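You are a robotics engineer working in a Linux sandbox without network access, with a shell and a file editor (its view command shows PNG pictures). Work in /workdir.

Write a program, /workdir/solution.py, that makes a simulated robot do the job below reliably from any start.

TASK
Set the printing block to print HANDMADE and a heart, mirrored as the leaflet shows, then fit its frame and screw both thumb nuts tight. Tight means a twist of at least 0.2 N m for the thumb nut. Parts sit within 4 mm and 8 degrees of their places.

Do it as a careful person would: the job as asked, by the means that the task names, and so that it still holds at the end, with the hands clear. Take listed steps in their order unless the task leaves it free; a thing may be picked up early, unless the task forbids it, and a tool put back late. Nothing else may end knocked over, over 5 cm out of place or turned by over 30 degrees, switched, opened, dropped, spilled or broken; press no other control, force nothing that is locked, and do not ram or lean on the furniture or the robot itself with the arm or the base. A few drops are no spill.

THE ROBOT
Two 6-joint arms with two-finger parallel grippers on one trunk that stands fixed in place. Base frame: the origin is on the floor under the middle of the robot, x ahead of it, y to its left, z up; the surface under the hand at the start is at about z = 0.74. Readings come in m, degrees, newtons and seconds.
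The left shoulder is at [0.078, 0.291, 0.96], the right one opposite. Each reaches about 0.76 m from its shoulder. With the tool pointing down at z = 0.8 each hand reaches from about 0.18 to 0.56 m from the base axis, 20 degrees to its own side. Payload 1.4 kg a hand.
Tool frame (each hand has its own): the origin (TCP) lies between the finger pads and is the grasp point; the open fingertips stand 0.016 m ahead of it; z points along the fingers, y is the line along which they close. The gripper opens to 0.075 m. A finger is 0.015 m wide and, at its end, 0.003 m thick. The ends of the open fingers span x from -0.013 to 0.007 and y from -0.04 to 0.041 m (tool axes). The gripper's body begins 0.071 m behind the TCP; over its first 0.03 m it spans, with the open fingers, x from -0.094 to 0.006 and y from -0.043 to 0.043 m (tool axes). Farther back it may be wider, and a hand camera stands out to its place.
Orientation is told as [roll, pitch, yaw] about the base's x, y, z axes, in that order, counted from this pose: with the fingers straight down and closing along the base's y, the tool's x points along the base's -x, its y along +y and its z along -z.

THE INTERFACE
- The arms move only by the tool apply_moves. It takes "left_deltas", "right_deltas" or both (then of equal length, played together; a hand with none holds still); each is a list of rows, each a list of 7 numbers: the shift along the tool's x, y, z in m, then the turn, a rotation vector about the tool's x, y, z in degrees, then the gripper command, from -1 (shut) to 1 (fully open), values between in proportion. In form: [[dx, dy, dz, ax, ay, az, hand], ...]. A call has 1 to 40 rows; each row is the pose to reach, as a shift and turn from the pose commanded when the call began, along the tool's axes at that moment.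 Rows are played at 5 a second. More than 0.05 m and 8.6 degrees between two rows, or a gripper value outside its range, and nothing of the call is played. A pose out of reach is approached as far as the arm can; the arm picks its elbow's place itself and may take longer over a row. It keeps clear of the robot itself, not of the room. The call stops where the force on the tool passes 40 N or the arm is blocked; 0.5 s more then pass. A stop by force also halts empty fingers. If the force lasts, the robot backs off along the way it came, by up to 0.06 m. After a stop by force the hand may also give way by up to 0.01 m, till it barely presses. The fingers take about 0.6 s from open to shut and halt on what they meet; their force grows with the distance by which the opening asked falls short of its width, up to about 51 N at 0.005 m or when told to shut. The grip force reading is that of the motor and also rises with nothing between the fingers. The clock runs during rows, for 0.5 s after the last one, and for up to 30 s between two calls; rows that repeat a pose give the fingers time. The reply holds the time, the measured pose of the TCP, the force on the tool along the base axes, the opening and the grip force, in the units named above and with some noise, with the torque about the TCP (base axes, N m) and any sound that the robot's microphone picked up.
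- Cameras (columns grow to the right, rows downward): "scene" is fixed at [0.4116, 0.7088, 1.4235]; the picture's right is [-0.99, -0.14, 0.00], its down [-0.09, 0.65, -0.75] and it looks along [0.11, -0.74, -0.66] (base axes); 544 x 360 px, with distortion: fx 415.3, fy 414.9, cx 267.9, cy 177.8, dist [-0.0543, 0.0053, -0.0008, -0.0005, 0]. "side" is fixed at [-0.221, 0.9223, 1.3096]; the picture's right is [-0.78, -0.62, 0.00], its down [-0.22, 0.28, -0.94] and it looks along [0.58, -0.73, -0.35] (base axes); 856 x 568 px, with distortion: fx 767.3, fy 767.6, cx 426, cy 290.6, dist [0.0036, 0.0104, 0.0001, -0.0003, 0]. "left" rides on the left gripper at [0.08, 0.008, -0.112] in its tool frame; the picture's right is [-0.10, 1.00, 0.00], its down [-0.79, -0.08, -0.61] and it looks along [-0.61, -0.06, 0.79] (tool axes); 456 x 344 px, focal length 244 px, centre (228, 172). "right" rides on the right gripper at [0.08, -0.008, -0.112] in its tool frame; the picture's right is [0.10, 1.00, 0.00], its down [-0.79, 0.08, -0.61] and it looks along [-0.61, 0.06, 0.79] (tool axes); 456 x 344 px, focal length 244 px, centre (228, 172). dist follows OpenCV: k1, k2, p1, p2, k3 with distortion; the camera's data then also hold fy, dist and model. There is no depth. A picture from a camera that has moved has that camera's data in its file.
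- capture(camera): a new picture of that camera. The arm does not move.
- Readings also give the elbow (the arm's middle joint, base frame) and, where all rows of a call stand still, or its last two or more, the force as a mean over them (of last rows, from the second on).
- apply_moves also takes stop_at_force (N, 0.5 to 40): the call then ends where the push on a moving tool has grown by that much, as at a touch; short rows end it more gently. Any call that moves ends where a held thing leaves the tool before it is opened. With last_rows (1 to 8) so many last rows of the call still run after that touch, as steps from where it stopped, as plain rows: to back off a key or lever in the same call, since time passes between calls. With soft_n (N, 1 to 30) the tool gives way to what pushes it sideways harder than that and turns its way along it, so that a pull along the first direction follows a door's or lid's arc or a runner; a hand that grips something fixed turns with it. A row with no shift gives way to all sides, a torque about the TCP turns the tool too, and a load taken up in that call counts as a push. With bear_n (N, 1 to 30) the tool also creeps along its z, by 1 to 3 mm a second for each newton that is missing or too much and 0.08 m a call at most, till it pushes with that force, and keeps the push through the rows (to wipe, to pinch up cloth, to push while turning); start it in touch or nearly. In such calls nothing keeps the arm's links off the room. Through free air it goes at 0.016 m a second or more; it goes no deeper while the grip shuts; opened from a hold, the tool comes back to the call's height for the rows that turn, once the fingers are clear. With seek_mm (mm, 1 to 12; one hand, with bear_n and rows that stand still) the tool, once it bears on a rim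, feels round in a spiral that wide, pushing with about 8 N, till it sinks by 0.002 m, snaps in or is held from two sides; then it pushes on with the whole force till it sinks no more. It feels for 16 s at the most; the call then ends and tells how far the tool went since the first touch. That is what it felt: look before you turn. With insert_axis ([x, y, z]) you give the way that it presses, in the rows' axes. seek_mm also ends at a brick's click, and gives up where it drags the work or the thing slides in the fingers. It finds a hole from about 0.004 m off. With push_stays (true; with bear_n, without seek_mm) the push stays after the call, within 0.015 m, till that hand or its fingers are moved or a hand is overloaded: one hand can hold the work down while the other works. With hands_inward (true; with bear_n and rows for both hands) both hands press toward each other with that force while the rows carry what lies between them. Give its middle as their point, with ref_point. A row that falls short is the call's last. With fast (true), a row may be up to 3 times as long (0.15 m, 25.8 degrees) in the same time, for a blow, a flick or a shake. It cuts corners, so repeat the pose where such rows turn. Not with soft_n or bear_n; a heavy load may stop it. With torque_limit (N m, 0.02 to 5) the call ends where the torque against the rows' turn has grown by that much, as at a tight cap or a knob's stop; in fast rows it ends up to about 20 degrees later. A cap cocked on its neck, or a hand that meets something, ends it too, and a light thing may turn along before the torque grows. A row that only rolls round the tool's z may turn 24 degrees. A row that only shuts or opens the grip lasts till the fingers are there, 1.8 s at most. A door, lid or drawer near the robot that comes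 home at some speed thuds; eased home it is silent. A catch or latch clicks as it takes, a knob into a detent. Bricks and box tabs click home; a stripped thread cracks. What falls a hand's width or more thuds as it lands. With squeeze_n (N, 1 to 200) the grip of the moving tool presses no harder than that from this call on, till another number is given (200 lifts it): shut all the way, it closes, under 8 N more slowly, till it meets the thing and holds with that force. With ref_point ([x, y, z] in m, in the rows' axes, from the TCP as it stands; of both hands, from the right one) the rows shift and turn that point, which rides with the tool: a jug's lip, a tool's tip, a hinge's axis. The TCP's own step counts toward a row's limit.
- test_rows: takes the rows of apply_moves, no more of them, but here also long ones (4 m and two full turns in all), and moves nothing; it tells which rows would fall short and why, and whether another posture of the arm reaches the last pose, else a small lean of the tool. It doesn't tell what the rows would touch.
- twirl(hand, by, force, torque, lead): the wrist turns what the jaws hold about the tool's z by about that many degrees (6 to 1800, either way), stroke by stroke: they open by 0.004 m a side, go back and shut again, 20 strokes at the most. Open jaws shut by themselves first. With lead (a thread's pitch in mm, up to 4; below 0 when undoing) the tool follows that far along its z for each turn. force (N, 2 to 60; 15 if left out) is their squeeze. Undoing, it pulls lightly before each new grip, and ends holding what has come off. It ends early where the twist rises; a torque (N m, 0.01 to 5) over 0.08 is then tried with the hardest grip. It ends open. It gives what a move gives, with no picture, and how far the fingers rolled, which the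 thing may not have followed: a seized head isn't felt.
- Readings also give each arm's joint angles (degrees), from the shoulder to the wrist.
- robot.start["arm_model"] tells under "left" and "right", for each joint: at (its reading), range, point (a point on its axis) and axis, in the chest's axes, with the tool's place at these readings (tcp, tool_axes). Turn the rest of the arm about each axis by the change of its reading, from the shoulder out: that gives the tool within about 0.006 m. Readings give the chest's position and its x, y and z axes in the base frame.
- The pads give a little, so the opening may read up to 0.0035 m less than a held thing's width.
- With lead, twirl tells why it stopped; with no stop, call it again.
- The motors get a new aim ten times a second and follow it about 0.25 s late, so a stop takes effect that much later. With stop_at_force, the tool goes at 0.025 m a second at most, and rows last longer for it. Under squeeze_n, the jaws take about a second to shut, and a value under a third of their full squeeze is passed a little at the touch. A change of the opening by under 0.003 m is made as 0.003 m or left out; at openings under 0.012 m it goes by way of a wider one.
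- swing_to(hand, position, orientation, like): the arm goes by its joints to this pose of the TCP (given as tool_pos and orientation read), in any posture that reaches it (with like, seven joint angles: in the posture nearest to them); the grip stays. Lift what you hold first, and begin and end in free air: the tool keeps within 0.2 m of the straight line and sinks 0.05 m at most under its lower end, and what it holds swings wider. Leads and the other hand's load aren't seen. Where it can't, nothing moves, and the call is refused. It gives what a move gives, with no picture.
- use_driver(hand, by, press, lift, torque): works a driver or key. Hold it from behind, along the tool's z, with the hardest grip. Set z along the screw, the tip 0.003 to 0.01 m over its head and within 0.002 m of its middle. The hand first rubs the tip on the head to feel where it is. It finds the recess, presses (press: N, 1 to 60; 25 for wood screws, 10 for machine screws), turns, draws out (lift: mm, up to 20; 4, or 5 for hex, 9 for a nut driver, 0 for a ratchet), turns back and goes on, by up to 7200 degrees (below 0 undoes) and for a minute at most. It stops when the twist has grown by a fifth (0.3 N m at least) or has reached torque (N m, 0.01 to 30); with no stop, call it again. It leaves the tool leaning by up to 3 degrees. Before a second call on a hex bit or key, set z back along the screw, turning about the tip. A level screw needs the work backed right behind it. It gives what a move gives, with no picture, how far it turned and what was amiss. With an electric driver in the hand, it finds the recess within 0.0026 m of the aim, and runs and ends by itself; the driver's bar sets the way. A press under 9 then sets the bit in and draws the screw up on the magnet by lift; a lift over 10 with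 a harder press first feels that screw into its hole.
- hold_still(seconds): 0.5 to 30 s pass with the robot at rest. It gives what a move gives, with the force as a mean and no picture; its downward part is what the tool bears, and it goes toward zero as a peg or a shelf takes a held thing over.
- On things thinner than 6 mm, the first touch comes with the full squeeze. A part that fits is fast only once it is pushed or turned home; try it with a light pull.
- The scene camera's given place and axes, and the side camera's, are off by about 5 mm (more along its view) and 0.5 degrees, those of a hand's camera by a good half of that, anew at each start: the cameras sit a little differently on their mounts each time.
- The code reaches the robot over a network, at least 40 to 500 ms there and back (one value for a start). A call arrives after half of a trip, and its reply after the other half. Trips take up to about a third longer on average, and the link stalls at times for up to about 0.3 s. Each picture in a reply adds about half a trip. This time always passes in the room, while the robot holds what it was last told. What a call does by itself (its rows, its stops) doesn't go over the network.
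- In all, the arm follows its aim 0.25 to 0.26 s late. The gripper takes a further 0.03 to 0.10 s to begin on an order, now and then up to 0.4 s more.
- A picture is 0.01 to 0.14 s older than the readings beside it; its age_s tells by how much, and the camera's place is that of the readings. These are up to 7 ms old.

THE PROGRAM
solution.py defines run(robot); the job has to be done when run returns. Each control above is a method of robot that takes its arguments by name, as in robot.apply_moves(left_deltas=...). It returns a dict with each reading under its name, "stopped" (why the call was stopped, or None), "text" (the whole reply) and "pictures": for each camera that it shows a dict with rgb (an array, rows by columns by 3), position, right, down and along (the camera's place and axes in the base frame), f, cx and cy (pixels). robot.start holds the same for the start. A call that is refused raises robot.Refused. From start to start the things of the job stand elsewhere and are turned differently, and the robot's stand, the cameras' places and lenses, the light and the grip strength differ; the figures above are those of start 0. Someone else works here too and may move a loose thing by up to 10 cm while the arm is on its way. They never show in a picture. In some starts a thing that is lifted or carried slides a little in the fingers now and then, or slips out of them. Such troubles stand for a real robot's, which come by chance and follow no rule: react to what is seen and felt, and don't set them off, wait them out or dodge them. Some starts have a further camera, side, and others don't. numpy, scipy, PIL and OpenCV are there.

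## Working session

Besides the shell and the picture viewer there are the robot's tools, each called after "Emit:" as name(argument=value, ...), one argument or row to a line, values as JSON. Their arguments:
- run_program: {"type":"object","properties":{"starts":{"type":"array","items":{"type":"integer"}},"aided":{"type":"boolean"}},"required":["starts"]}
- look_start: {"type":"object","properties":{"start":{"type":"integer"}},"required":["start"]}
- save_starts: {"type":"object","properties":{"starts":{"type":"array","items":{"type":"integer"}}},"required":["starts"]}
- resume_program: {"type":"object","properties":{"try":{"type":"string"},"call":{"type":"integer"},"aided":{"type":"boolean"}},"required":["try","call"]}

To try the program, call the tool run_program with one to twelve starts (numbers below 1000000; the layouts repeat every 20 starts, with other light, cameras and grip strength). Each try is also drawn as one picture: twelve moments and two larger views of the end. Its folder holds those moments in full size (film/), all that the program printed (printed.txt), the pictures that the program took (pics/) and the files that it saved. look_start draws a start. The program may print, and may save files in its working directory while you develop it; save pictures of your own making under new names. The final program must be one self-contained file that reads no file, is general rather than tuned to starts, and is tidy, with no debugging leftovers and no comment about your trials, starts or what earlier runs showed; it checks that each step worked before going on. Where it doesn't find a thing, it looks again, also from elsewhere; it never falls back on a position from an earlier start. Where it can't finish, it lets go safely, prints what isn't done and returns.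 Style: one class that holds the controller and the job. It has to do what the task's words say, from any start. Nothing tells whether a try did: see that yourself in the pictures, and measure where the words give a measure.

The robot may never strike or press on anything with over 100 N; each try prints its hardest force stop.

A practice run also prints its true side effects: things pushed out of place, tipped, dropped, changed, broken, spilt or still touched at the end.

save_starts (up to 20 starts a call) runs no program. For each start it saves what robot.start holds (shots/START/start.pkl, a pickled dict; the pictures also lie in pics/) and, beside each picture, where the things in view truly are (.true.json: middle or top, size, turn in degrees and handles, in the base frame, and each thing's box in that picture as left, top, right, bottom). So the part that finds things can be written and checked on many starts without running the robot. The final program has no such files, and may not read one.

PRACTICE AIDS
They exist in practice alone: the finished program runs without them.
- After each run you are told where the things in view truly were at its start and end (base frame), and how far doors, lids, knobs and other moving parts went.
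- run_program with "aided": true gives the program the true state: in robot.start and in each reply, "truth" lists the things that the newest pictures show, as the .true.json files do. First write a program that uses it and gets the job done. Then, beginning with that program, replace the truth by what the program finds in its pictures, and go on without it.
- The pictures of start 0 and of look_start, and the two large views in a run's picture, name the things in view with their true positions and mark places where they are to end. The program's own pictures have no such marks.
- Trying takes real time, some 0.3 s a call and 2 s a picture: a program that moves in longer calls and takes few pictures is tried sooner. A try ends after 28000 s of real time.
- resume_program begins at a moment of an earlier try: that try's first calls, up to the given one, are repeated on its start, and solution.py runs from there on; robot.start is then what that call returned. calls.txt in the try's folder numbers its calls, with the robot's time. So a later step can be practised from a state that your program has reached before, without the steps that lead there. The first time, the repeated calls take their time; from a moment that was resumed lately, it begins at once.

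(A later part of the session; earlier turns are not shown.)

Emit:
run_program(
  starts=[8],
  aided=true,
)

```text
start 8: the program ran to its end; ended at 118 s after 86 calls; force stops 0; side effects: none; picture: runs/005_start8/film.png
truly, at the start (base frame, m): type holder middle [0.488, 0.079, 0.768], turned -88.0 degrees; letter h block middle [0.575, -0.103, 0.766], turned -82.0 degrees; letter a block middle [0.488, 0.324, 0.766], turned -86.0 degrees; letter n block middle [0.56, 0.267, 0.766], turned -91.0 degrees; letter d block middle [0.42, 0.261, 0.766], turned -84.0 degrees; letter m block middle [0.505, -0.106, 0.766], turned -92.0 degrees; letter a block middle [0.508, -0.166, 0.766], turned -85.0 degrees; letter d block middle [0.578, -0.163, 0.766], turned 89.0 degrees; letter e block middle [0.436, -0.109, 0.766], turned 95.0 degrees; heart block middle [0.49, 0.264, 0.766], turned 92.0 degrees; locking frame middle [0.623, 0.084, 0.763], turned -88.0 degrees; thumb nut middle [0.413, 0.119, 0.754], turned -88.0 degrees; thumb nut middle [0.417, 0.032, 0.754], turned -88.0 degrees; letter t block middle [0.418, 0.321, 0.766], turned -94.0 degrees; letter k block middle [0.438, -0.169, 0.766], turned -88.0 degrees; letter l block middle [0.558, 0.327, 0.766], turned -83.0 degrees
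truly, at the end (base frame, m): type holder middle [0.478, 0.078, 0.768], turned -83.0 degrees; letter h block middle [0.575, -0.103, 0.766], turned -82.0 degrees; letter a block middle [0.488, 0.324, 0.766], turned -86.0 degrees; letter n block middle [0.56, 0.267, 0.766], turned -91.0 degrees; letter d block middle [0.42, 0.261, 0.766], turned -84.0 degrees; letter m block middle [0.505, -0.106, 0.766], turned -92.0 degrees; letter a block middle [0.508, -0.166, 0.766], turned -85.0 degrees; letter d block middle [0.578, -0.163, 0.766], turned 89.0 degrees; letter e block middle [0.436, -0.109, 0.766], turned 95.0 degrees; heart block middle [0.49, 0.264, 0.766], turned 92.0 degrees; locking frame middle [0.623, 0.084, 0.763], turned -88.0 degrees; thumb nut middle [0.413, 0.119, 0.754], turned -88.0 degrees; thumb nut middle [0.417, 0.032, 0.754], turned -88.0 degrees; printing project board middle [0.533, 0.08, 0.751], turned -88.0 degrees; letter t block middle [0.418, 0.321, 0.766], turned -94.0 degrees; letter l block middle [0.558, 0.327, 0.766], turned -83.0 degrees
0.7] 0.0 39.7 None
dx 0.024 103.0 [ 7.1  1.5 -0.9] [ 0.29 -1.48 -0.44] [3.3, 1.1, -0.4] [5.63, -0.39, -0.72] 0.0 39.1 None
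dx 0.027 104.4 [ 7.6  1.4 -0.4] [ 0.19 -1.68 -0.41] [7.6, -2.2, -0.5] [7.35, -1.61, -0.95] 0.0 39.0 None
dx 0.030 105.8 [ 8.4  0.7 -0.2] [ 0.29 -1.87 -0.47] [7.3, -2.0, -0.4] [7.56, -1.47, -0.26] 0.0 39.5 None
dx 0.033 107.1 [9.7 0.5 0. ] [ 0.18 -2.17 -0.42] [7.5, -1.1, -0.4] [7.5, -1.06, -0.07] 0.0 39.2 None
dx 0.036 108.5 [10.1  0.   0.2] [ 0.18 -2.27 -0.5 ] [6.8, -1.3, -0.1] [8.04, -1.67, -0.31] 0.0 38.9 None
dx 0.039 109.9 [10.6 -0.3  0.5] [ 0.18 -2.37 -0.49] [6.8, -0.4, 0.1] [7.29, -1.1, 0.27] 0.0 40.0 None
 !! stopped in row 4 (left hand): the force on the tool changed by as much as was asked; the commanded pose now lies on the row's line, as far along as the tool got ["left joints allow a turn about the tool's z of: [50.0, -190.0]", "stopped in row 4 (left hand): the force on the tool changed by as much as was asked; the commanded pose now lies on the row's line, as far along as the tool got"]
stop 115.3 [-19.8   0.2  63. ] [0.1  0.2  0.57] [3.2, -1.7, -1.1] None 0.0 39.6 stopped in row 4 (left hand): the force on the tool changed by as much as was asked; the commanded pose now lies on the row's line, as far along as the tool got
clock: 115.3
left_tool_pos: [0.4892, 0.1292, 0.823]
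left_orientation: [-0.2, -9.9, -89.4]
left_contact_force: [3.2, -1.7, -1.1]
left_ft_torque: [-0.02, -0.02, -0.01]
left_opening: 0.0
left_grip_force: 39.6
left_joint angles: [23.3, 49.1, 0.0, 69.5, 57.5, 80.9, -65.8]
left_elbow: [0.2619, 0.213, 1.1332]
right_tool_pos: [0.2853, -0.4214, 0.9709]
right_orientation: [-0.4, 0.4, -0.5]
right_contact_force: [0.6, 0.2, 1.0]
right_ft_torque: [0.01, 0.01, -0.01]
right_opening: 0.0749
right_grip_force: 0.0
right_joint angles: [-24.0, 5.4, 0.0, 101.1, 73.8, 90.6, -23.5]
right_elbow: [0.101, -0.3181, 1.223]
left joints allow a turn about the tool's z of: [50.0, -190.0]
chest position: [0.0001, 0.0, 0.9601]
chest axes: [[1.0, 0.0, 0.0], [0.0, 1.0, 0.0], [0.0, 0.0, 1.0]]
stopped in row 4 (left hand): the force on the tool changed by as much as was asked; the commanded pose now lies on the row's line, as far along as the tool got
still 116.3 [-18.7  -0.9  64.8] [0.  0.  0.4] [0.2, -0.6, -0.9] [-1.19, 0.07, -1.12] 0.0 39.3 None
still 117.3 [-18.7  -0.9  64.8] [0.  0.  0.4] [0.9, -1.2, -0.9] [1.0, -0.56, -0.41] 0.0 39.7 None
still 118.3 [-18.7  -0.9  64.8] [0.  0.  0.4] [0.9, 0.0, 0.3] [0.99, -0.63, -0.51] 0.0 39.3 None
```

```bash
cd /workdir; cat $(ls -d runs/* | tail -1)/printed.txt
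```

```text
still 12.0 [0.4 1.3 2.4] [ 0.6  -0.29  0.85] [-6.9, 2.7, -0.5] [-7.4, 3.03, 0.27] 0.0749 0.2 None
still 12.8 [0.5 1.2 2.4] [ 0.6  -0.29  0.85] [-7.0, 3.4, 0.8] [-6.78, 3.22, 0.13] 0.0749 0.1 None
still 13.6 [0.5 1.2 2.4] [ 0.6  -0.29  0.85] [-5.8, 3.3, 0.1] [-6.82, 3.15, 0.23] 0.0749 0.1 None
still 14.4 [0.5 1.2 2.4] [ 0.6  -0.29  0.85] [-6.1, 3.1, 0.5] [-5.94, 2.8, 0.29] 0.0749 0.0 None
still 15.2 [0.6 1.1 2.4] [ 0.6  -0.29  0.85] [-5.5, 2.9, 0.2] [-5.82, 2.71, 0.6] 0.0749 0.0 None
still 15.9 [0.6 1.1 2.3] [ 0.6  -0.29  0.85] [-6.0, 2.8, 0.0] [-5.52, 2.62, 0.23] 0.0749 0.0 None
still 16.7 [0.6 1.1 2.3] [ 0.6  -0.29  0.75] [-5.0, 2.1, 0.8] [-5.09, 2.43, 0.77] 0.0749 0.0 None
still 17.5 [0.6 1.1 2.3] [ 0.6  -0.29  0.75] [-4.9, 2.1, 0.8] [-5.12, 2.45, 0.66] 0.0749 0.1 None
still 18.3 [0.6 1.  2.3] [ 0.6  -0.29  0.75] [-4.0, 3.0, -0.2] [-4.84, 2.56, 0.88] 0.0749 0.0 None
still 19.1 [0.7 1.  2.3] [ 0.6  -0.29  0.75] [-3.9, 1.9, 1.1] [-4.52, 2.1, 0.65] 0.0749 0.1 None
still 19.9 [0.7 1.  2.3] [ 0.6  -0.29  0.75] [-4.2, 1.0, 1.6] [-4.35, 2.3, 0.4] 0.0749 0.0 None
still 20.7 [0.7 1.  2.2] [ 0.6  -0.29  0.75] [-4.2, 1.3, 0.5] [-3.99, 1.85, 0.44] 0.0749 0.0 None
hold 23.2 [0.7 0.9 2.2] [ 0.6  -0.29  0.75] [-3.7, 1.6, 0.4] [-3.76, 1.8, 0.58] 0.0749 0.1 None
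hold 25.8 [0.7 0.9 2.1] [ 0.6  -0.29  0.75] [-3.6, 1.1, -0.3] [-3.3, 1.4, 0.67] 0.0749 0.0 None
hold 28.4 [0.7 0.9 2. ] [ 0.6  -0.29  0.75] [-2.3, 0.7, 1.4] [-2.86, 1.18, 0.62] 0.0749 0.0 None
hold 31.0 [0.8 0.9 1.8] [ 0.6  -0.19  0.73] [-2.3, 1.0, 1.0] [-2.59, 1.11, 0.64] 0.0749 0.1 None
hold 33.6 [0.8 0.9 1.7] [ 0.6  -0.19  0.73] [-2.2, 1.3, 0.6] [-2.21, 1.05, 0.44] 0.0749 0.1 None
hold 36.1 [0.8 0.9 1.6] [ 0.6  -0.19  0.73] [-1.9, 0.0, 1.3] [-2.06, 0.88, 0.66] 0.0749 0.2 None
down 38.9 [-0.5  1.3  2.3] [ 0.6  -0.09  0.72] [-0.4, -0.2, 2.6] None 0.0749 0.0 None
down 41.7 [0.8 1.5 2.8] [ 0.6  -0.09  0.82] [-0.4, -0.2, 2.3] None 0.0749 0.1 None
down 44.5 [0.2 1.7 2.7] [0.6 0.  0.8] [-0.2, 0.7, 1.5] None 0.0749 0.0 None
down 47.3 [-0.1  1.7  3. ] [ 0.5  -0.19  0.73] [0.0, 0.1, 3.1] None 0.0749 0.1 None
down 50.1 [0.5 1.8 3.3] [ 0.5  -0.1   0.72] [-0.9, 0.0, 2.9] None 0.0749 0.1 None
down 52.8 [0.2 0.8 1.9] [ 0.5  -0.1   0.62] [-2.1, 0.3, 2.0] None 0.0749 0.0 None
down 55.6 [0.2 1.6 2.2] [ 0.5  -0.1   0.62] [-0.8, 0.4, 2.2] None 0.0749 0.0 None
down 58.4 [0.4 1.9 2.1] [ 0.5  -0.1   0.72] [-0.7, -0.2, 1.8] None 0.0749 0.2 None
down 61.2 [1.1 1.3 2.4] [ 0.5  -0.1   0.62] [-0.9, -0.3, 2.2] None 0.0749 0.0 None
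down 64.0 [-0.1  1.4  3. ] [ 0.5  -0.1   0.62] [-0.3, 0.6, 1.9] None 0.0749 0.1 None
down 66.7 [0.5 1.  2.9] [ 0.5  -0.1   0.62] [-1.3, 0.3, 3.3] None 0.0749 0.0 None
down 69.5 [0.4 1.3 2.2] [ 0.4  -0.1   0.62] [-0.7, 0.0, 2.1] None 0.0749 0.1 None
z 0.798 72.7 [0.7 0.5 3.7] [0.5  0.1  0.58] [-2.4, 0.1, 1.9] [-1.65, 0.0, 1.92] 0.0 39.5 None
z 0.795 74.1 [0.5 0.4 2.5] [0.5  0.1  0.58] [0.3, -0.8, 1.3] [-0.56, -0.26, 2.2] 0.0 39.3 None
z 0.792 75.5 [1.3 0.3 3.1] [0.4 0.  0.6] [-1.2, 0.8, 3.3] [-0.99, 0.37, 2.16] 0.0 39.2 None
z 0.789 76.9 [0.9 0.6 3.1] [0.4 0.  0.6] [-1.0, 0.3, 3.3] [-0.62, -0.01, 2.28] 0.0 39.6 None
z 0.786 78.3 [1.1 0.5 2.4] [0.5  0.1  0.58] [-3.0, 0.6, 1.2] [-3.53, 0.84, 1.92] 0.0 39.7 None
z 0.783 79.7 [0.3 1.  3.5] [0.5  0.1  0.58] [0.9, -1.6, 3.5] [0.27, -0.88, 3.71] 0.0 39.4 None
z 0.780 81.1 [0.3 0.8 5.7] [0.5  0.1  0.58] [-0.7, -0.6, 7.3] [-0.45, -0.36, 6.78] 0.0 40.3 None
z 0.777 82.5 [0.2 0.8 7.7] [0.5  0.1  0.58] [-0.6, -0.4, 11.3] [-0.29, -0.68, 11.24] 0.0 39.6 None
z 0.774 83.8 [ 0.1  0.8 10. ] [0.5  0.1  0.58] [1.1, -0.9, 15.7] [0.52, -0.84, 15.43] 0.0 39.1 None
z 0.771 85.2 [-0.1  1.  12.4] [0.5  0.1  0.58] [1.2, -2.0, 19.3] [1.11, -1.64, 19.46] 0.0 39.2 None
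z 0.768 86.6 [-0.2  1.2 14.7] [0.6  0.1  0.58] [0.1, -1.1, 23.5] [0.15, -1.38, 22.92] 0.0 39.7 None
dx 0.003 93.2 [ 0.2  1.6 -1.1] [ 0.5   0.1  -0.32] [4.8, -0.7, -0.9] [4.8, -1.57, -0.62] 0.0 38.8 None
dx 0.006 94.6 [ 0.1  2.2 -2.3] [ 0.5   0.2  -0.33] [7.3, -2.4, -2.9] [7.24, -2.36, -1.98] 0.0 39.1 None
dx 0.009 96.0 [ 0.   2.6 -2.5] [ 0.5   0.2  -0.33] [7.7, -2.9, -1.4] [7.32, -2.37, -1.87] 0.0 39.3 None
dx 0.012 97.4 [ 0.4  2.6 -1.7] [ 0.4   0.1  -0.32] [6.8, -2.2, -1.7] [7.02, -2.08, -2.0] 0.0 39.1 None
dx 0.015 98.8 [ 2.6  2.5 -1.9] [ 0.3  -0.4  -0.33] [8.0, -1.8, -1.8] [7.61, -1.73, -1.64] 0.0 39.6 None
dx 0.018 100.2 [ 4.1  1.9 -1.4] [ 0.3  -0.79 -0.36] [7.1, -1.0, -1.5] [7.71, -1.73, -0.99] 0.0 39.1 None
dx 0.021 101.6 [ 6.2  1.8 -1.5] [ 0.19 -1.18 -0.39] [7.7, -2.0, -1.1] [7.66, -0.97, -0.7] 0.0 39.7 None
dx 0.024 103.0 [ 7.1  1.5 -0.9] [ 0.29 -1.48 -0.44] [3.3, 1.1, -0.4] [5.63, -0.39, -0.72] 0.0 39.1 None
dx 0.027 104.4 [ 7.6  1.4 -0.4] [ 0.19 -1.68 -0.41] [7.6, -2.2, -0.5] [7.35, -1.61, -0.95] 0.0 39.0 None
dx 0.030 105.8 [ 8.4  0.7 -0.2] [ 0.29 -1.87 -0.47] [7.3, -2.0, -0.4] [7.56, -1.47, -0.26] 0.0 39.5 None
dx 0.033 107.1 [9.7 0.5 0. ] [ 0.18 -2.17 -0.42] [7.5, -1.1, -0.4] [7.5, -1.06, -0.07] 0.0 39.2 None
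dx 0.036 108.5 [10.1  0.   0.2] [ 0.18 -2.27 -0.5 ] [6.8, -1.3, -0.1] [8.04, -1.67, -0.31] 0.0 38.9 None
dx 0.039 109.9 [10.6 -0.3  0.5] [ 0.18 -2.37 -0.49] [6.8, -0.4, 0.1] [7.29, -1.1, 0.27] 0.0 40.0 None
 !! stopped in row 4 (left hand): the force on the tool changed by as much as was asked; the commanded pose now lies on the row's line, as far along as the tool got ["left joints allow a turn about the tool's z of: [50.0, -190.0]", "stopped in row 4 (left hand): the force on the tool changed by as much as was asked; the commanded pose now lies on the row's line, as far along as the tool got"]
stop 115.3 [-19.8   0.2  63. ] [0.1  0.2  0.57] [3.2, -1.7, -1.1] None 0.0 39.6 stopped in row 4 (left hand): the force on the tool changed by as much as was asked; the commanded pose now lies on the row's line, as far along as the tool got
clock: 115.3
left_tool_pos: [0.4892, 0.1292, 0.823]
left_orientation: [-0.2, -9.9, -89.4]
left_contact_force: [3.2, -1.7, -1.1]
left_ft_torque: [-0.02, -0.02, -0.01]
left_opening: 0.0
left_grip_force: 39.6
left_joint angles: [23.3, 49.1, 0.0, 69.5, 57.5, 80.9, -65.8]
left_elbow: [0.2619, 0.213, 1.1332]
right_tool_pos: [0.2853, -0.4214, 0.9709]
right_orientation: [-0.4, 0.4, -0.5]
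right_contact_force: [0.6, 0.2, 1.0]
right_ft_torque: [0.01, 0.01, -0.01]
right_opening: 0.0749
right_grip_force: 0.0
right_joint angles: [-24.0, 5.4, 0.0, 101.1, 73.8, 90.6, -23.5]
right_elbow: [0.101, -0.3181, 1.223]
left joints allow a turn about the tool's z of: [50.0, -190.0]
chest position: [0.0001, 0.0, 0.9601]
chest axes: [[1.0, 0.0, 0.0], [0.0, 1.0, 0.0], [0.0, 0.0, 1.0]]
stopped in row 4 (left hand): the force on the tool changed by as much as was asked; the commanded pose now lies on the row's line, as far along as the tool got
still 116.3 [-18.7  -0.9  64.8] [0.  0.  0.4] [0.2, -0.6, -0.9] [-1.19, 0.07, -1.12] 0.0 39.3 None
still 117.3 [-18.7  -0.9  64.8] [0.  0.  0.4] [0.9, -1.2, -0.9] [1.0, -0.56, -0.41] 0.0 39.7 None
still 118.3 [-18.7  -0.9  64.8] [0.  0.  0.4] [0.9, 0.0, 0.3] [0.99, -0.63, -0.51] 0.0 39.3 None
```

```bash
cd /workdir
python3 - <<'E'
import pickle,numpy as np,cv2
from scipy.ndimage import gaussian_filter1d as gf
np.set_printoptions(precision=1,suppress=True,linewidth=200)
from kin import *
# nominal mount (left); right is mirrored
al=np.array([-0.609,-0.0597,0.791]); al/=np.linalg.norm(al); ri=np.array([-0.0972,0.9953,0]); ri-=al*(al@ri); ri/=np.linalg.norm(ri); RC=np.c_[ri,np.cross(al,ri),al]; PC=np.array([0.080,0.008,-0.112])
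va=np.array([-0.61,0,0.792]); va/=np.linalg.norm(va); RV=np.c_[[0,1,0],np.cross(va,[0,1,0]),va]
f=243.9; K=np.array([[f,0,227.5],[0,f,171.5],[0,0,1]])
ims=[]
for run in ('004_start0','004_start8'):
    D=pickle.load(open(f'runs/{run}/log.pkl','rb'))
    for h in('left','right'):
        L=[e for e in D['log'] if e['kind']=='pic' and e['tag']=='grip' and e['h']==h][:5]
        I=[];W=[]
        for e in L:
            im=e['pic']['rgb'] if h=='left' else e['pic']['rgb'][:,::-1]
            I.append(cv2.warpPerspective(im.astype(np.float32).mean(2),K@RV.T@RC@np.linalg.inv(K),(456,344),flags=cv2.INTER_CUBIC)); W.append(e['r'][h+'_opening'])
        ims.append(np.hstack(I[::2]))
        if run.endswith('0') or h=='right':
          print(run,h)
          for row in [143,146,150,155,160,165,170,180,190,200,210,220,230,240,250]:
            o=''
            X=[]
            for i,w in zip(I[:4],W):
                p=i[row]; d=np.gradient(gf(p,0.7)); dark=p<0.62*np.median(p[330:450]) if row<200 else p<np.min(p[250:400])+35
                # right finger: first dark run right of centre line
                c=int(228-8*f/140); idx=np.where(dark[c+3:])[0]
                if not len(idx): break
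                a=idx[0]+c+3; b=a
                while dark[b]: b+=1
                xs=[]
                for x0,s in((a,-1),(b,1)):
                    k=x0-3+np.argmax(s*d[x0-3:x0+3]); y0,y1,y2=s*d[k-1:k+2]; xs.append(k+0.5*(y0-y2)/(y0-2*y1+y2))
                X.append(xs)
            if len(X)<4: continue
            X=np.array(X)
            for s in range(2):
                A=np.polyfit(np.array(W[:4])/2,X[:,s],1); Z=f/A[0]
                P=PC+RV@np.array([(A[1]-227.5)/f*Z,(row-171.5)/f*Z,Z])
                o+=f' {P*1000} res {np.abs(np.polyval(A,np.array(W[:4])/2)-X[:,s]).max():.2f}'
            print(row,o)
cv2.imwrite('tmp/a.png',np.vstack(ims)[:,:]*1.3)
E
```

```text
004_start0 left
143  [ 1059.6    87.2 -1746.2] res 3.38 [-2143.8   -95.   3598.1] res 4.94
146  [ 1822.5   116.7 -2940.5] res 1.17 [-362.8  -23.9  606.8] res 2.21
150  [ 1206.6    69.  -1876. ] res 0.93 [-416.   -24.7  664.6] res 2.36
155  [-400.1  -38.   607. ] res 15.23 [-472.2  -23.   715. ] res 1.77
160  [ 1957.3    69.2 -2802.7] res 10.49 [-494.4  -24.   711.3] res 1.52
165  [-1644.7  -169.6  2255.2] res 3.93 [-439.6  -20.5  601.1] res 2.03
170  [ 1204.8    75.9 -1591.1] res 2.88 [-397.5  -21.2  515.9] res 0.58
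180  [ 11019.1    827.5 -13335.3] res 3.28 [-262.2   -5.4  301.6] res 12.97
190  [-4538.5  -313.6  5028. ] res 1.85 [-636.7  -17.1  685.7] res 2.47
200  [-23.2  -0.6  -6.1] res 0.05 [-122.5   50.5   95.7] res 10.51
210  [-26.6  -0.5 -11.1] res 0.12 [-83.8  50.3  43.1] res 16.11
220  [-31.1  -0.1 -14.9] res 0.09 [-301.6  122.3  221.5] res 14.61
230  [-34.6   0.  -19.5] res 0.22 [-448.7  182.2  314.8] res 16.33
240  [-12.   -5.  -43.4] res 6.00 [ 21.4  -1.8 -68.3] res 8.40
250  [-43.1   0.6 -27.2] res 0.19 [ 488.6 -114.1 -393.4] res 12.70
004_start0 right
143  [ 3489.3 -4126.5 -5799.8] res 0.46 [-193.3  349.3  343.9] res 5.92
146  [5.1 1.3 9.5] res 0.04 [6.4 4.3 7.5] res 0.09
150  [ 1.8  1.4 10.5] res 0.13 [6.6 4.9 2.9] res 0.19
155  [-1.7  1.4 10.3] res 0.09 [ 6.8  5.8 -2.3] res 0.07
160  [-4.9  1.4  9.8] res 0.07 [ 6.6  6.6 -6.7] res 0.08
165  [-7.2  1.3  7.7] res 0.16 [  6.6   7.4 -11.3] res 0.10
170  [-9.5  1.5  5.7] res 0.15 [  6.4   8.2 -15.3] res 0.10
180  [-12.5   1.2  -0.2] res 0.06 [  6.7  10.8 -23.3] res 0.11
190  [-16.7   1.2  -4.4] res 0.18 [  6.7  13.7 -30.5] res 0.11
200  [-20.9   1.5  -8.5] res 0.13 [ 30.    3.8 -60.7] res 13.00
210  [-25.2   1.8 -12.4] res 0.19 [  6.4  18.8 -42.3] res 0.14
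220  [-28.4   1.9 -17.3] res 0.16 [  6.4  21.1 -47.7] res 0.23
230  [-32.6   2.2 -21.1] res 0.11 [  6.4  23.  -52.6] res 0.25
240  [-36.    2.4 -25.5] res 0.05 [  5.5  24.7 -56.5] res 0.18
250  [-39.9   2.7 -29.4] res 0.27 [  4.5  25.6 -60. ] res 0.15
004_start8 right
143  [ 3.3  2.4 15.9] res 0.08 [ 4.3  4.9 14.3] res 0.06
146  [ 1.2  2.4 15.9] res 0.11 [ 4.1  5.6 11.3] res 0.08
150  [-2.6  2.5 17.3] res 0.11 [3.9 6.4 7.1] res 0.11
155  [-5.8  2.4 16.5] res 0.14 [4.  7.3 1.7] res 0.13
160  [-8.6  2.4 15. ] res 0.29 [ 4.1  8.1 -3.2] res 0.10
165  [-11.    2.5  12.9] res 0.17 [ 4.3  8.9 -8.1] res 0.02
170  [-12.5   2.2   9.7] res 0.12 [  4.    9.9 -12.1] res 0.08
180  [-17.2   2.3   5.5] res 0.14 [  4.2  13.1 -20.4] res 0.03
190  [-20.8   2.3   0.2] res 0.07 [  4.1  16.2 -27.6] res 0.09
200  [-41.7   6.6  12.9] res 2.44 [  4.2  18.9 -34.3] res 0.15
210  [-28.7   2.8  -9.1] res 0.07 [  4.   21.5 -40. ] res 0.08
220  [-33.3   3.1 -13. ] res 0.11 [  3.8  23.9 -45.4] res 0.13
230  [-37.7   3.4 -17. ] res 0.01 [  3.1  25.7 -49.9] res 0.16
240  [-30.6   6.7 -29.6] res 9.69 [ 2099.1  -610.7 -1617.5] res 15.23
250  [-11.7   4.6 -48.9] res 6.12 [-889.5  302.8  555.7] res 17.97[ WARN:0@0.668] global loadsave.cpp:1063 imwrite_ Unsupported depth image for selected encoder is fallbacked to CV_8U.
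```

```bash
mkdir -p /workdir/src; cd /workdir; cat > src/p0_head.py <<'E'
"""Sets the printing block: nine type blocks, the locking frame and two thumb nuts.

The hand cameras are fitted to an edge model of the kit in every picture, so that each
grip and each insertion is aimed from what is seen and not from the arm's own readings.
Poses are 4x4 matrices. The world frame lies on the top of the project board, under the
holder's place, with x away from the robot and y to its left.
"""
from types import SimpleNamespace as Record

import cv2
import numpy as np
from scipy.ndimage import gaussian_filter1d
from scipy.spatial import ConvexHull
from scipy.spatial.transform import Rotation

MM = 0.001
DEG = np.pi / 180
E
cat > src/p1_geom.py <<'E'

# Materials and how they look: log brightness, log(red / green), log(green / blue).
TABLE, BOARD, WALNUT, BEECH, PAD, METAL, BRASS, STEEL, FINGER, RIM, HOLE, CRADLE = range(12)
LOOKS = np.array([[0.6, 0.07, 0.06], [0.0, -0.08, 0.13], [-0.3, 0.55, 0.33], [0.15, 0.35, 0.58],
                  [0.6, 0.08, 0.13], [0.55, 0.03, 0.03], [0.3, 0.27, 1.1], [0.3, 0.08, 0.05],
                  [-0.8, 0.06, 0.05], [0.3, 0.22, 0.35], [-1.0, 0.1, 0.2], [-0.7, -0.05, 0.1]])

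G = dict(hx=30, hy=128, hz=22, sx=12.5, sy=73, sz=12, ty=108, tr=3, tz=39,
         fx=12, fy=8, fz=10, mx=9, my=7.8, mz=33, px=8.7, py=7.5, pz=35,
         ax=22, ay=126, az=6, wx=9.5, wy=73, oy=108, orr=3.3, nr=12.3, nz=12, nh=3,
         b0=-105, b1=195, by=320, bz=8)


def shift(x=0.0, y=0.0, z=0.0):
    pose = np.eye(4)
    pose[:3, 3] = x, y, z
    return pose


def turn(x=0.0, y=0.0, z=0.0):
    pose = np.eye(4)
    pose[:3, :3] = Rotation.from_rotvec([x, y, z]).as_matrix()
    return pose


def inverse(pose):
    result = np.eye(4)
    result[:3, :3] = pose[:3, :3].T
    result[:3, 3] = -pose[:3, :3].T @ pose[:3, 3]
    return result


def to_pose(twist):
    """The pose for a shift and a rotation vector, given as six numbers."""
    return shift(*twist[:3]) @ turn(*twist[3:])


def to_twist(pose):
    return np.r_[pose[:3, 3], Rotation.from_matrix(pose[:3, :3]).as_rotvec()]


def apply(pose, points):
    return np.asarray(points) @ pose[:3, :3].T + pose[:3, 3]


def yaw_of(pose):
    return np.arctan2(pose[1, 0] - pose[0, 1], pose[0, 0] + pose[1, 1])


def wrap(angle):
    return (angle + np.pi) % (2 * np.pi) - np.pi


def box(x0, x1, y0, y1, z0, z1):
    return np.array([[x, y, z] for x in (x0, x1) for y in (y0, y1) for z in (z0, z1)], float)


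def ring(x, y, radius, z, count=16):
    angles = np.arange(count) * 2 * np.pi / count
    return np.c_[x + radius * np.cos(angles), y + radius * np.sin(angles), np.full(count, z)]


def drum(x, y, radius, z0, z1):
    return np.vstack([ring(x, y, radius, z0), ring(x, y, radius, z1)])


def oblong(half_x, half_y, z, x=0.0):
    return np.array([[x - half_x, -half_y, z], [x + half_x, -half_y, z],
                     [x + half_x, half_y, z], [x - half_x, half_y, z]], float)


def loop(points):
    return list(zip(points, np.roll(points, -1, axis=0)))


def circle(x, y, radius, z, count=16):
    return loop(ring(x, y, radius / np.cos(np.pi / count), z, count))


def posts(half_x, half_y, z0, z1):
    return list(zip(oblong(half_x, half_y, z0), oblong(half_x, half_y, z1)))


def walls(outer_x, outer_y, inner_x, inner_y, z0, z1):
    return [box(-outer_x, -inner_x, -outer_y, outer_y, z0, z1), box(inner_x, outer_x, -outer_y, outer_y, z0, z1),
            box(-outer_x, outer_x, -outer_y, -inner_y, z0, z1), box(-outer_x, outer_x, inner_y, outer_y, z0, z1)]


def make_shape(solids, edges=(), piece=8.0):
    """A rigid shape from convex solids (corners in mm, side material, top material) and its edges."""
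    parts, faces = [], {}
    for corners, side, top in solids:
        planes = np.unique(ConvexHull(corners * MM).equations.round(7), axis=0)
        material = np.where(planes[:, 2] > 0.99, top, side)
        flat = len(planes) == 6 and side != PAD
        keys = [(stuff, *plane.round(5)) if flat else (stuff, side != PAD and plane[2] > 0.99)
                for stuff, plane in zip(material, planes)]
        parts.append((planes, material, np.array([faces.setdefault(key, len(faces)) for key in keys])))
    pieces = []
    for start, end in edges:
        cuts = np.linspace(start, end, max(1, round(np.linalg.norm(end - start) / piece)) + 1)
        pieces += zip(cuts[:-1], cuts[1:])
    corners = np.vstack([solid[0] for solid in solids]) * MM
    low, high = corners.min(0), corners.max(0)
    return Record(parts=parts, pieces=np.array(pieces).reshape(-1, 2, 3) * MM, corners=corners,
                  middle=(low + high) / 2, radius=np.linalg.norm(high - low) / 2)


def make_shapes(g):
    g = Record(**g)
    bx, bc = (g.b1 - g.b0) / 2, (g.b1 + g.b0) / 2
    shapes = {}
    shapes["board"] = make_shape([(box(g.b0, g.b1, -g.by, g.by, -g.bz, 0), RIM, BOARD)], loop(oblong(bx, g.by, 0, bc)), 20)
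    shapes["cradle"] = make_shape([(box(103, 167, y - 5, y + 5, 0, 11.9), CRADLE, CRADLE) for y in (-70, 70)])
    shapes["holder"] = make_shape(
        [(b, WALNUT, WALNUT) for b in walls(g.hx, g.hy, g.sx, g.sy, 0, g.hz) + [box(-g.hx, g.hx, -g.hy, g.hy, 0, g.sz)]]
        + [(drum(0, y, g.tr, g.hz, g.tz), STEEL, STEEL) for y in (-g.ty, g.ty)],
        loop(oblong(g.hx, g.hy, g.hz)) + loop(oblong(g.hx, g.hy, 0)) + posts(g.hx, g.hy, 0, g.hz)
        + loop(oblong(g.sx, g.sy, g.hz)) + loop(oblong(g.sx, g.sy, g.sz))
        + circle(0, g.ty, g.tr, g.tz, 8) + circle(0, -g.ty, g.tr, g.tz, 8), 8.3)
    shapes["block"] = make_shape(
        [(box(-g.fx, g.fx, -g.fy, g.fy, 0, g.fz), BEECH, BEECH), (box(-g.mx, g.mx, -g.my, g.my, g.fz, g.mz), BEECH, BEECH),
         (box(-g.px, g.px, -g.py, g.py, g.mz, g.pz), PAD, PAD)],
        loop(oblong(g.fx, g.fy, 0)) + loop(oblong(g.fx, g.fy, g.fz)) + posts(g.fx, g.fy, 0, g.fz)
        + posts(g.mx, g.my, g.fz, g.mz) + loop(oblong(g.px, g.py, g.mz)) + loop(oblong(g.px, g.py, g.pz)), 5.7)
    shapes["frame"] = make_shape(
        [(b, METAL, METAL) for b in walls(g.ax, g.ay, g.wx, g.wy, 0, g.az)]
        + [(drum(0, y, g.orr, g.az - 1, g.az + 0.01), HOLE, HOLE) for y in (-g.oy, g.oy)],
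        loop(oblong(g.ax, g.ay, g.az)) + loop(oblong(g.ax, g.ay, 0)) + loop(oblong(g.wx, g.wy, g.az))
        + circle(0, g.oy, g.orr, g.az, 8) + circle(0, -g.oy, g.orr, g.az, 8), 8.3)
    shapes["nut"] = make_shape(
        [(drum(0, 0, g.nr, 0, g.nz), BRASS, BRASS), (drum(0, 0, g.nh, g.nz - 1, g.nz + 0.01), HOLE, HOLE)],
        circle(0, 0, g.nr, g.nz) + circle(0, 0, g.nr, 0) + circle(0, 0, g.nh, g.nz, 8))
    tip = np.array([[5.5, 0, 14], [5.5, 2.2, 14], [1, 0, 16], [1, 2, 16], [-5, 0, 11.5], [-5, 2, 11.5],
                    [-29, 0, -16], [-29, 3, -16], [6.3, 0, -16], [6.3, 7.2, -16]])
    root = np.array([[-29, 0, -16], [-29, 3, -16], [6.3, 0, -16], [6.3, 7.2, -16], [6.3, 21.7, -52], [6.3, 25, -62],
                     [6.3, 25, -72], [6.3, 0, -72], [-80, 0, -72], [-80, 22, -72]])
    for name, side in (("plus finger", 1), ("minus finger", -1)):
        shapes[name] = make_shape([(part * [1, side, 1], FINGER, FINGER) for part in (tip, root)])
    shapes["palm"] = make_shape([(box(-94, 8, -64, 64, -110, -60), FINGER, FINGER)])
    return shapes


SHAPES = make_shapes(G)
E
cat > src/p2_vision.py <<'E'
class Vision:
    # ------------------------------------------------------------------ fitting the model to a picture

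    @staticmethod
    def make_view(picture, camera):
        """A picture, its colour features and the camera's pose in the world."""
        rgb = np.asarray(picture["rgb"], np.float32)
        return Record(rgb=rgb, camera=camera, f=picture["f"], middle=np.array([picture["cx"], picture["cy"]]) - 0.5,
                      level=np.log(np.median(rgb[:200]) + 8))

    @staticmethod
    def features(rgb):
        logs = np.log(np.maximum(rgb, 0) + 8)
        return np.stack([logs.mean(-1), logs[..., 0] - logs[..., 1], logs[..., 1] - logs[..., 2]], -1)

    @staticmethod
    def project(view, local):
        """Pixels of points that are given in the camera's frame."""
        return view.f * local[..., :2] / np.maximum(local[..., 2:], 1e-4) + view.middle

    @staticmethod
    def rays(view, pixels):
        return np.concatenate([(pixels - view.middle) / view.f, np.ones_like(pixels[..., :1])], -1)

    @staticmethod
    def in_camera(view, body):
        """A body's pose in the camera's frame; what rides on the hand is kept in that frame."""
        return body.pose if body.riding else inverse(view.camera) @ body.pose

    def cast(self, view, bodies, pixels):
        """What the model shows at these pixels: body index (-1: none), face, material and depth."""
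        rays = self.rays(view, pixels.reshape(-1, 2))
        units = rays / np.linalg.norm(rays, axis=1, keepdims=True)
        index, face = np.full(len(rays), -1), np.zeros(len(rays), int)
        material, depth = np.full(len(rays), TABLE), np.full(len(rays), np.inf)
        for number, body in enumerate(bodies):
            pose, shape = self.in_camera(view, body), SHAPES[body.kind]
            middle = apply(pose, shape.middle)
            near = np.flatnonzero(middle @ middle - np.maximum(units @ middle, 0) ** 2 < shape.radius ** 2)
            if not len(near):
                continue
            origin, local = inverse(pose)[:3, 3], rays[near] @ pose[:3, :3]
            for planes, stuff, names in shape.parts:
                slope = local @ planes[:, :3].T
                slope[np.abs(slope) < 1e-12] = 1e-12
                reach = -(planes[:, :3] @ origin + planes[:, 3]) / slope
                entries = np.where(slope < 0, reach, -np.inf)
                entry, which = entries.max(1), entries.argmax(1)
                hit = (entry <= np.where(slope > 0, reach, np.inf).min(1)) & (entry > 0) & (entry < depth[near])
                rows = near[hit]
                index[rows], face[rows] = number, names[which[hit]]
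                material[rows], depth[rows] = stuff[which[hit]], entry[hit]
        return [a.reshape(pixels.shape[:-1]) for a in (index, face, material, depth)]

    def visible_edges(self, view, bodies, clear=2.2):
        """The edge pieces that the model shows with plain faces on both sides."""
        owner = np.concatenate([np.full(len(SHAPES[b.kind].pieces), n) for n, b in enumerate(bodies)])
        number = np.concatenate([np.arange(len(SHAPES[b.kind].pieces)) for b in bodies])
        own = np.concatenate([SHAPES[b.kind].pieces for b in bodies])
        local = np.concatenate([apply(self.in_camera(view, b), SHAPES[b.kind].pieces) for b in bodies])
        ends = self.project(view, local)
        length = np.linalg.norm(ends[:, 1] - ends[:, 0], axis=1)
        size = np.array(view.rgb.shape[1::-1])
        keep = (local[..., 2].min(1) > 0.02) & (length > 1.5) & np.all((ends > 4) & (ends < size - 5), axis=(1, 2))
        owner, number, own, local, ends, length = (a[keep] for a in (owner, number, own, local, ends, length))
        middle, along = self.project(view, local.mean(1)), ends[:, 1] - ends[:, 0]
        normal = np.c_[-along[:, 1], along[:, 0]] / length[:, None]
        probes = (middle[:, None, None] + np.array([-0.3, 0.3])[:, None, None] * along[:, None, None]
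                  + np.array([-clear, -0.7, 0.7, clear])[:, None] * normal[:, None, None])
        index, face, material, depth = self.cast(view, bodies, probes)
        name = index * 100 + face
        keep = np.all(name[..., :2] == name[:, :1, :1], axis=(1, 2)) & np.all(name[..., 2:] == name[:, :1, 2:3], axis=(1, 2))
        keep &= name[:, 0, 1] != name[:, 0, 2]
        gap = depth[:, :, 1:3].mean(1) - local[..., 2].mean(1)[:, None]
        keep &= np.any((index[:, 0, 1:3] == owner[:, None]) & (np.abs(gap) < 0.004), axis=1) & (gap.min(1) > -0.004)
        wide = middle[:, None] + 5 * np.array([[1, 0], [-1, 0], [0, 1], [0, -1]])
        by_finger = np.any(self.cast(view, [b for b in bodies if b.riding and not len(SHAPES[b.kind].pieces)], wide)[0] >= 0, axis=1)
        keep &= ~by_finger | np.array([b.riding for b in bodies])[owner]
        return Record(owner=owner[keep], number=number[keep], point=own.mean(1)[keep], middle=middle[keep], along=along[keep],
                      normal=normal[keep], length=length[keep], sides=material[keep, 0, 1:3])

    def find_edges(self, view, edges, radius):
        """Searches across each piece for its step in colour; adds the offset found and its spread."""
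        across = np.arange(-radius - 3, radius + 3.01, 0.5)
        grid = (edges.middle[:, None, None] + across[:, None, None] * edges.normal[:, None, None]
                + np.linspace(-0.4, 0.4, 5)[:, None] * edges.along[:, None, None]).astype(np.float32)
        flat = grid.reshape(len(grid), -1, 2)
        profile = cv2.remap(view.rgb, flat[..., 0], flat[..., 1], cv2.INTER_CUBIC, borderMode=cv2.BORDER_REPLICATE)
        profile = profile.reshape(*grid.shape[:3], 3).mean(2)
        slope = gaussian_filter1d(self.features(profile), 1.5, axis=1, order=1) * 2
        weights = np.array([0.35, 1.0, 0.8])
        wanted = (LOOKS[edges.sides[:, 1]] - LOOKS[edges.sides[:, 0]]) * weights
        contrast = np.linalg.norm(wanted, axis=1)
        score = np.einsum("nmc,nc->nm", slope * weights, wanted) / np.maximum(contrast, 1e-6)[:, None]
        plain = contrast < 1e-6
        score[plain] = 0.35 * np.abs(slope[plain, :, 0])
        peak = (score >= np.roll(score, 1, 1)) & (score > np.roll(score, -1, 1)) & (np.abs(across) <= radius)
        best = np.argmax(np.where(peak, score * np.exp(-0.7 * (across / radius) ** 2), -1), axis=1).clip(6, len(across) - 7)
        rows = np.arange(len(best))
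        strength = np.where(peak[rows, best], score[rows, best], 0)
        gradient = gaussian_filter1d(profile, 1.2, axis=1, order=1) * 2
        step = profile[rows, best + 4] - profile[rows, best - 4]
        height = np.linalg.norm(step, axis=1) + 1e-6
        rise = np.einsum("nmc,nc->nm", gradient, step / height[:, None])
        near = best[:, None] + np.arange(-3, 4)
        top = near[rows, np.argmax(rise[rows[:, None], near], axis=1)]
        before, at, after = (rise[rows, top + k] for k in (-1, 0, 1))
        bend = np.minimum(before - 2 * at + after, -1e-6)
        edges.offset = across[top] + 0.25 * np.clip((before - after) / bend, -1, 1)
        edges.found = (strength > np.where(plain, 0.02, 0.12 * contrast)) & (at >= np.maximum(before, after)) & (height > 8)
        edges.spread = np.sqrt((0.2 ** 2 + (8 / height) ** 2) * np.maximum(1, 8 / edges.length))
        edges.plain = plain

    def fit(self, view, bodies, camera_spread, free, radii=(8, 5, 3, 2)):
        """Fits the camera and the free bodies (index: six spreads in their own axes) to the picture.

        Returns the edges with their misfit, and the covariance of camera and free bodies."""
        slots = {n: 6 + 6 * k for k, n in enumerate(free)}
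        spreads = [camera_spread] + list(free.values())
        prior = np.zeros((6 * len(spreads),) * 2)
        for k, spread in enumerate(spreads):
            prior[6 * k:6 * k + 6, 6 * k:6 * k + 6] = np.linalg.inv(spread) if np.ndim(spread) == 2 else np.diag(1 / (np.square(spread) + 1e-14))
        starts = [view.camera] + [bodies[n].pose for n in free]
        state, normal = np.zeros(len(prior)), prior
        for radius in radii:
            edges = self.visible_edges(view, bodies)
            edges.misfit = edges.found = np.zeros(len(edges.owner), bool)
            if not len(edges.owner):
                break
            self.find_edges(view, edges, radius)
            seen = edges.middle + edges.offset[:, None] * edges.normal
            for tolerance in (radius / 2, radius / 3, radius / 5, radius / 8):
                rows, local = np.zeros((len(seen), len(prior))), np.zeros((len(seen), 3))
                for n in np.unique(edges.owner):
                    mine, pose = edges.owner == n, self.in_camera(view, bodies[n])
                    point = local[mine] = apply(pose, edges.point[mine])
                    way = edges.normal[mine]
                    pull = np.c_[way, -np.sum(way * point[:, :2], 1) / point[:, 2]] * view.f / point[:, 2:]
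                    if not bodies[n].riding:
                        rows[mine, :6] = -np.c_[pull, np.cross(point, pull)]
                    if n in slots:
                        pull = pull @ pose[:3, :3]
                        rows[mine, slots[n]:slots[n] + 6] = np.c_[pull, np.cross(edges.point[mine], pull)]
                edges.misfit = np.sum((seen - self.project(view, local)) * edges.normal, 1)
                scale = np.hypot(tolerance, 1.5 * edges.spread)
                edges.weight = edges.found / (edges.spread ** 2 + (tolerance / 2) ** 2) / (1 + (edges.misfit / scale) ** 2) ** 2 / 3
                normal = rows.T @ (rows * edges.weight[:, None]) + prior
                state += np.linalg.solve(normal, rows.T @ (edges.weight * edges.misfit) - prior @ state)
                view.camera = starts[0] @ to_pose(state[:6])
                for n, start in zip(free, starts[1:]):
                    bodies[n].pose = start @ to_pose(state[slots[n]:slots[n] + 6])
                edges.rows = rows
        return edges, np.linalg.inv(normal)

    def material_scores(self, view):
        """For each material, how well each pixel's colour agrees with it (0 to 1)."""
        looks = self.features(cv2.GaussianBlur(view.rgb, (0, 0), 1.0))
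        green = looks[..., 1] < np.percentile(looks[..., 1], 10) + 0.03
        looks -= np.median(looks[green], axis=0) - LOOKS[BOARD]
        widths = np.array([0.6, 0.05, 0.07]) + np.abs(LOOKS - LOOKS[BOARD]) * [0, 0.25, 0.3]
        scores = np.exp(-0.5 * np.sum(((looks[:, :, None] - LOOKS) / widths) ** 2, -1))
        return scores

    def align_roughly(self, view, bodies, span=8 * DEG):
        """Turns the camera so that the model's colours cover the picture's."""
        height, width = view.rgb.shape[:2]
        pixels = np.stack(np.meshgrid(np.arange(-40.0, width + 40, 5), np.arange(-40.0, height, 5)), -1).reshape(-1, 2)
        material = self.cast(view, [b for b in bodies if not b.riding], pixels)[2]
        every = np.stack(np.meshgrid(np.arange(0.0, width, 4), np.arange(0.0, height, 4)), -1)
        open_air = cv2.resize((self.cast(view, [b for b in bodies if b.riding], every)[0] < 0).astype(np.float32), (width, height))
        scores = self.material_scores(view)
        scores -= scores[open_air > 0.5].mean(0)
        scores *= open_air[..., None]
        rays, best, step = self.rays(view, pixels), np.zeros(3), span / 3
        steps = np.stack(np.meshgrid(*[np.arange(-3, 4)] * 3), -1).reshape(-1, 3)
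        for blur in (4, 2, 1):
            soft = np.pad(cv2.GaussianBlur(scores, (0, 0), blur), ((1, 1), (1, 1), (0, 0)))
            tries = best + steps * step
            spots = self.project(view, rays @ Rotation.from_rotvec(tries).as_matrix()).round().astype(int) + 1
            total = soft[spots[..., 1].clip(0, height + 1), spots[..., 0].clip(0, width + 1), material].sum(1)
            best, step = tries[np.argmax(total)], step / 3
        view.camera = view.camera @ turn(*best)
E
cat > dev.py <<'E'
import pickle, importlib, sys
exec(''.join(open(f'/workdir/src/{n}.py').read() for n in ('p0_head','p1_geom','p2_vision')))
np.set_printoptions(precision=2,suppress=True,linewidth=200)
V=Vision()
def body(kind,pose,riding=False,**k): return Record(kind=kind,pose=pose,riding=riding,**k)
def campose(P):
    T=np.eye(4); T[:3,:3]=Rotation.from_matrix(np.c_[P['right'],P['down'],P['along']]).as_matrix(); T[:3,3]=P['position']; return T
def toolpose(r,h):
    T=np.eye(4); T[:3,:3]=Rotation.from_euler('xyz',r[h+'_orientation'],degrees=True).as_matrix()@np.diag([-1,1,-1.]); T[:3,3]=r[h+'_tool_pos']; return T
LAY=[('H',80,-185,6),('M',10,-185,-4),('E',-60,-185,183),('D',80,-245,177),('A',10,-245,3),('K',-60,-245,0),('N',80,185,-3),('*',10,185,180),('D',-60,185,4),('L',80,245,5),('A',10,245,2),('T',-60,245,-6)]
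def scene():
    B=[body('board',np.eye(4)),body('cradle',np.eye(4)),body('holder',np.eye(4)),body('frame',shift(.135,0,.012)),body('nut',shift(-.073,.044)),body('nut',shift(-.073,-.044))]
    return B+[body('block',shift(x*MM,y*MM)@turn(0,0,a*DEG),name=n) for n,x,y,a in LAY]
def fingers(mount,w):
    I=inverse(mount); return [body('plus finger',I@shift(0,w/2),True),body('minus finger',I@shift(0,-w/2),True),body('palm',I,True)]
def world(truth):
    t=[t for t in truth if t['name']=='type holder'][0]; return shift(t['centre'][0],t['centre'][1],0.748)@turn(0,0,(t['yaw']+90)*DEG)
def draw(view,E,sc=3):
    im=cv2.resize(view.rgb.astype(np.uint8)[...,::-1],None,fx=sc,fy=sc,interpolation=cv2.INTER_CUBIC)
    for m,a,f,r in zip(E.middle,E.along,E.found,E.misfit):
        c=(255,0,0) if not f else (0,255,0) if abs(r)<0.6 else (0,0,255)
        cv2.line(im,tuple((((m-a*0.35+0.5)*sc-0.5)*16).round().astype(int)),tuple((((m+a*0.35+0.5)*sc-0.5)*16).round().astype(int)),c,1,cv2.LINE_AA,4)
    return im
E
cat > t1.py <<'E'
exec(open('dev.py').read())
import time
out=[];R=[]
for run in ('004_start0','004_start8'):
    D=pickle.load(open(f'runs/{run}/log.pkl','rb')); W=world(D['start']['truth'])
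    for i,e in enumerate(D['log']):
        if e['kind']!='pic' or e['tag']=='grip': continue
        h=e['h']; C=campose(e['pic']); mount=inverse(toolpose(e['r'],h))@C
        v=V.make_view(e['pic'],inverse(W)@C); c0=v.camera; B=scene()+fingers(mount,e['r'][h+'_opening'])
        if run.endswith('0') and i>=196: del B[4]
        t=time.time(); V.align_roughly(v,B); c1=v.camera; t1=time.time()
        E,cov=V.fit(v,B,[.01,.01,.01,.05,.05,.05],{},radii=(12,8,5,3,2))
        d=to_twist(inverse(c0)@v.camera)
        good=E.found&(abs(E.misfit)<0.7)
        if not e['tag'].startswith('st'): print(run[-1],i,h,d[:3]*1000,d[3:]/DEG,to_twist(inverse(c1)@v.camera)[3:]/DEG,len(good),good.mean().round(2),round(t1-t,2),round(time.time()-t1,2))
        R.append(dict(run=run,i=i,e=e,cam=v.camera,W=W,mount=mount,good=good.mean()))
        if (run[-1],i) in (('8',1),('0',5)): out.append(draw(v,E,2))
pickle.dump(R,open('tmp/fit1.pkl','wb')); cv2.imwrite('tmp/a.png',np.hstack(out+[draw(v,E,2)])[:600])
E
python3 t1.py | awk 'NR%3==0'
```

```text
0 5 left [ 6.97 -2.32 -0.51] [ 0.19 -1.41  1.03] [-1.6  -1.39 -0.13] 255 0.78 0.67 0.15
0 149 left [ 8.24 -1.93  0.48] [-0.32 -1.92  1.04] [-1.8  -1.91  1.07] 227 0.77 0.53 0.12
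0 155 left [ 4.92 -1.91  0.94] [-0.55 -1.27  1.69] [-0.57 -0.97 -0.09] 340 0.66 0.48 0.11
0 161 left [ 5.99 -4.06 -0.25] [-0.17 -1.26  2.25] [-1.66 -0.63  0.2 ] 200 0.71 0.48 0.06
0 167 left [0.1  2.12 0.69] [ 2.82 -1.29  5.19] [-0.79 -1.8   1.98] 95 0.19 0.49 0.03
0 173 left [4.66 0.13 2.2 ] [-0.77 -0.86  1.54] [-2.86 -0.81 -0.52] 206 0.81 0.74 0.11
0 179 left [ 4.54 -0.04 -2.7 ] [ 0.09 -0.82  1.71] [-0.23 -1.41 -0.07] 203 0.66 0.7 0.06
0 186 left [6.23 0.45 0.18] [ 0.79 -1.09  1.52] [-0.43 -1.99 -1.13] 160 0.73 0.56 0.04
0 192 left [ 4.53 -1.65  0.05] [ 0.2  -0.95  1.38] [-0.69 -0.94  0.5 ] 255 0.76 0.53 0.15
0 198 left [ 6.95 -2.71 -1.74] [-0.29 -1.71  0.89] [-2.39 -1.09 -0.86] 188 0.88 0.66 0.13
0 219 right [-3.84 -4.71  3.55] [ 0.04  0.65 -1.33] [-1.45  0.63  0.14] 215 0.6 0.66 0.06
0 225 right [-1.7  -4.43  3.15] [ 0.78  0.73 -0.91] [-1.    0.13 -0.03] 245 0.71 0.67 0.14
0 231 right [-3.93 -5.57  1.2 ] [ 0.51  1.12 -0.49] [-2.45  1.11 -0.52] 291 0.69 0.62 0.14
0 237 right [-2.41 -4.65  5.21] [-0.66  0.48 -1.82] [-1.56  0.15  0.55] 319 0.65 0.66 0.09
8 2 left [-7.03 -4.73  0.08] [-1.92  1.76  0.64] [-1.32  1.17  0.05] 454 0.7 0.73 0.15
8 146 left [-4.22  4.73 -0.29] [1.79 1.21 0.57] [0.91 1.21 0.26] 305 0.74 0.46 0.12
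8 152 left [-6.9   6.62  1.96] [1.73 1.91 1.02] [1.73 1.91 1.02] 197 0.78 0.52 0.14
8 158 left [-4.57 -5.96  0.89] [-2.12  1.3   0.34] [-1.53  0.72 -0.26] 358 0.73 0.52 0.11
8 164 left [-14.45  -1.39  -1.58] [-2.27 -0.93 -0.44] [-2.27  2.58  2.  ] 155 0.62 0.51 0.05
8 170 left [-3.24 -7.53  0.76] [-2.54  0.06 -0.23] [-2.24  0.66 -0.51] 304 0.74 0.49 0.09
8 176 left [ 4.17 -7.19 -1.65] [-1.58 -1.75 -1.08] [-7.5  -0.92 -0.08] 100 0.81 0.59 0.05
8 182 left [-3.18 -1.68 -3.04] [-1.56 -0.44 -1.35] [-1.58  1.33 -0.14] 71 0.77 0.71 0.03
8 189 left [-6.82  3.64 -1.2 ] [-0.5   1.6   0.22] [0.99 3.97 0.25] 58 0.71 0.54 0.02
8 195 left [-3.63  3.84  1.61] [1.72 0.49 0.66] [0.83 1.1  1.24] 336 0.74 0.53 0.14
8 216 right [  5.55 -15.59  -5.94] [-4.88  1.38  0.65] [-3.69 -0.94 -0.62] 415 0.72 0.51 0.12
8 222 right [  6.12  -2.88 -11.45] [-4.43  0.65  0.93] [-2.96 -1.67 -0.63] 135 0.76 0.49 0.04
8 228 right [10.04  1.64  2.13] [-2.28 -1.38 -4.02] [ 0.44 -1.93 -1.39] 324 0.67 0.48 0.14
8 234 right [ 16.85 -10.65  -0.62] [-4.57 -0.5  -1.28] [-2.47 -3.39 -2.59] 361 0.65 0.5 0.16
8 240 right [-12.32  -1.51  -9.66] [0.72 3.76 2.22] [-1.38  2.91  2.45] 172 0.63 0.51 0.07
```

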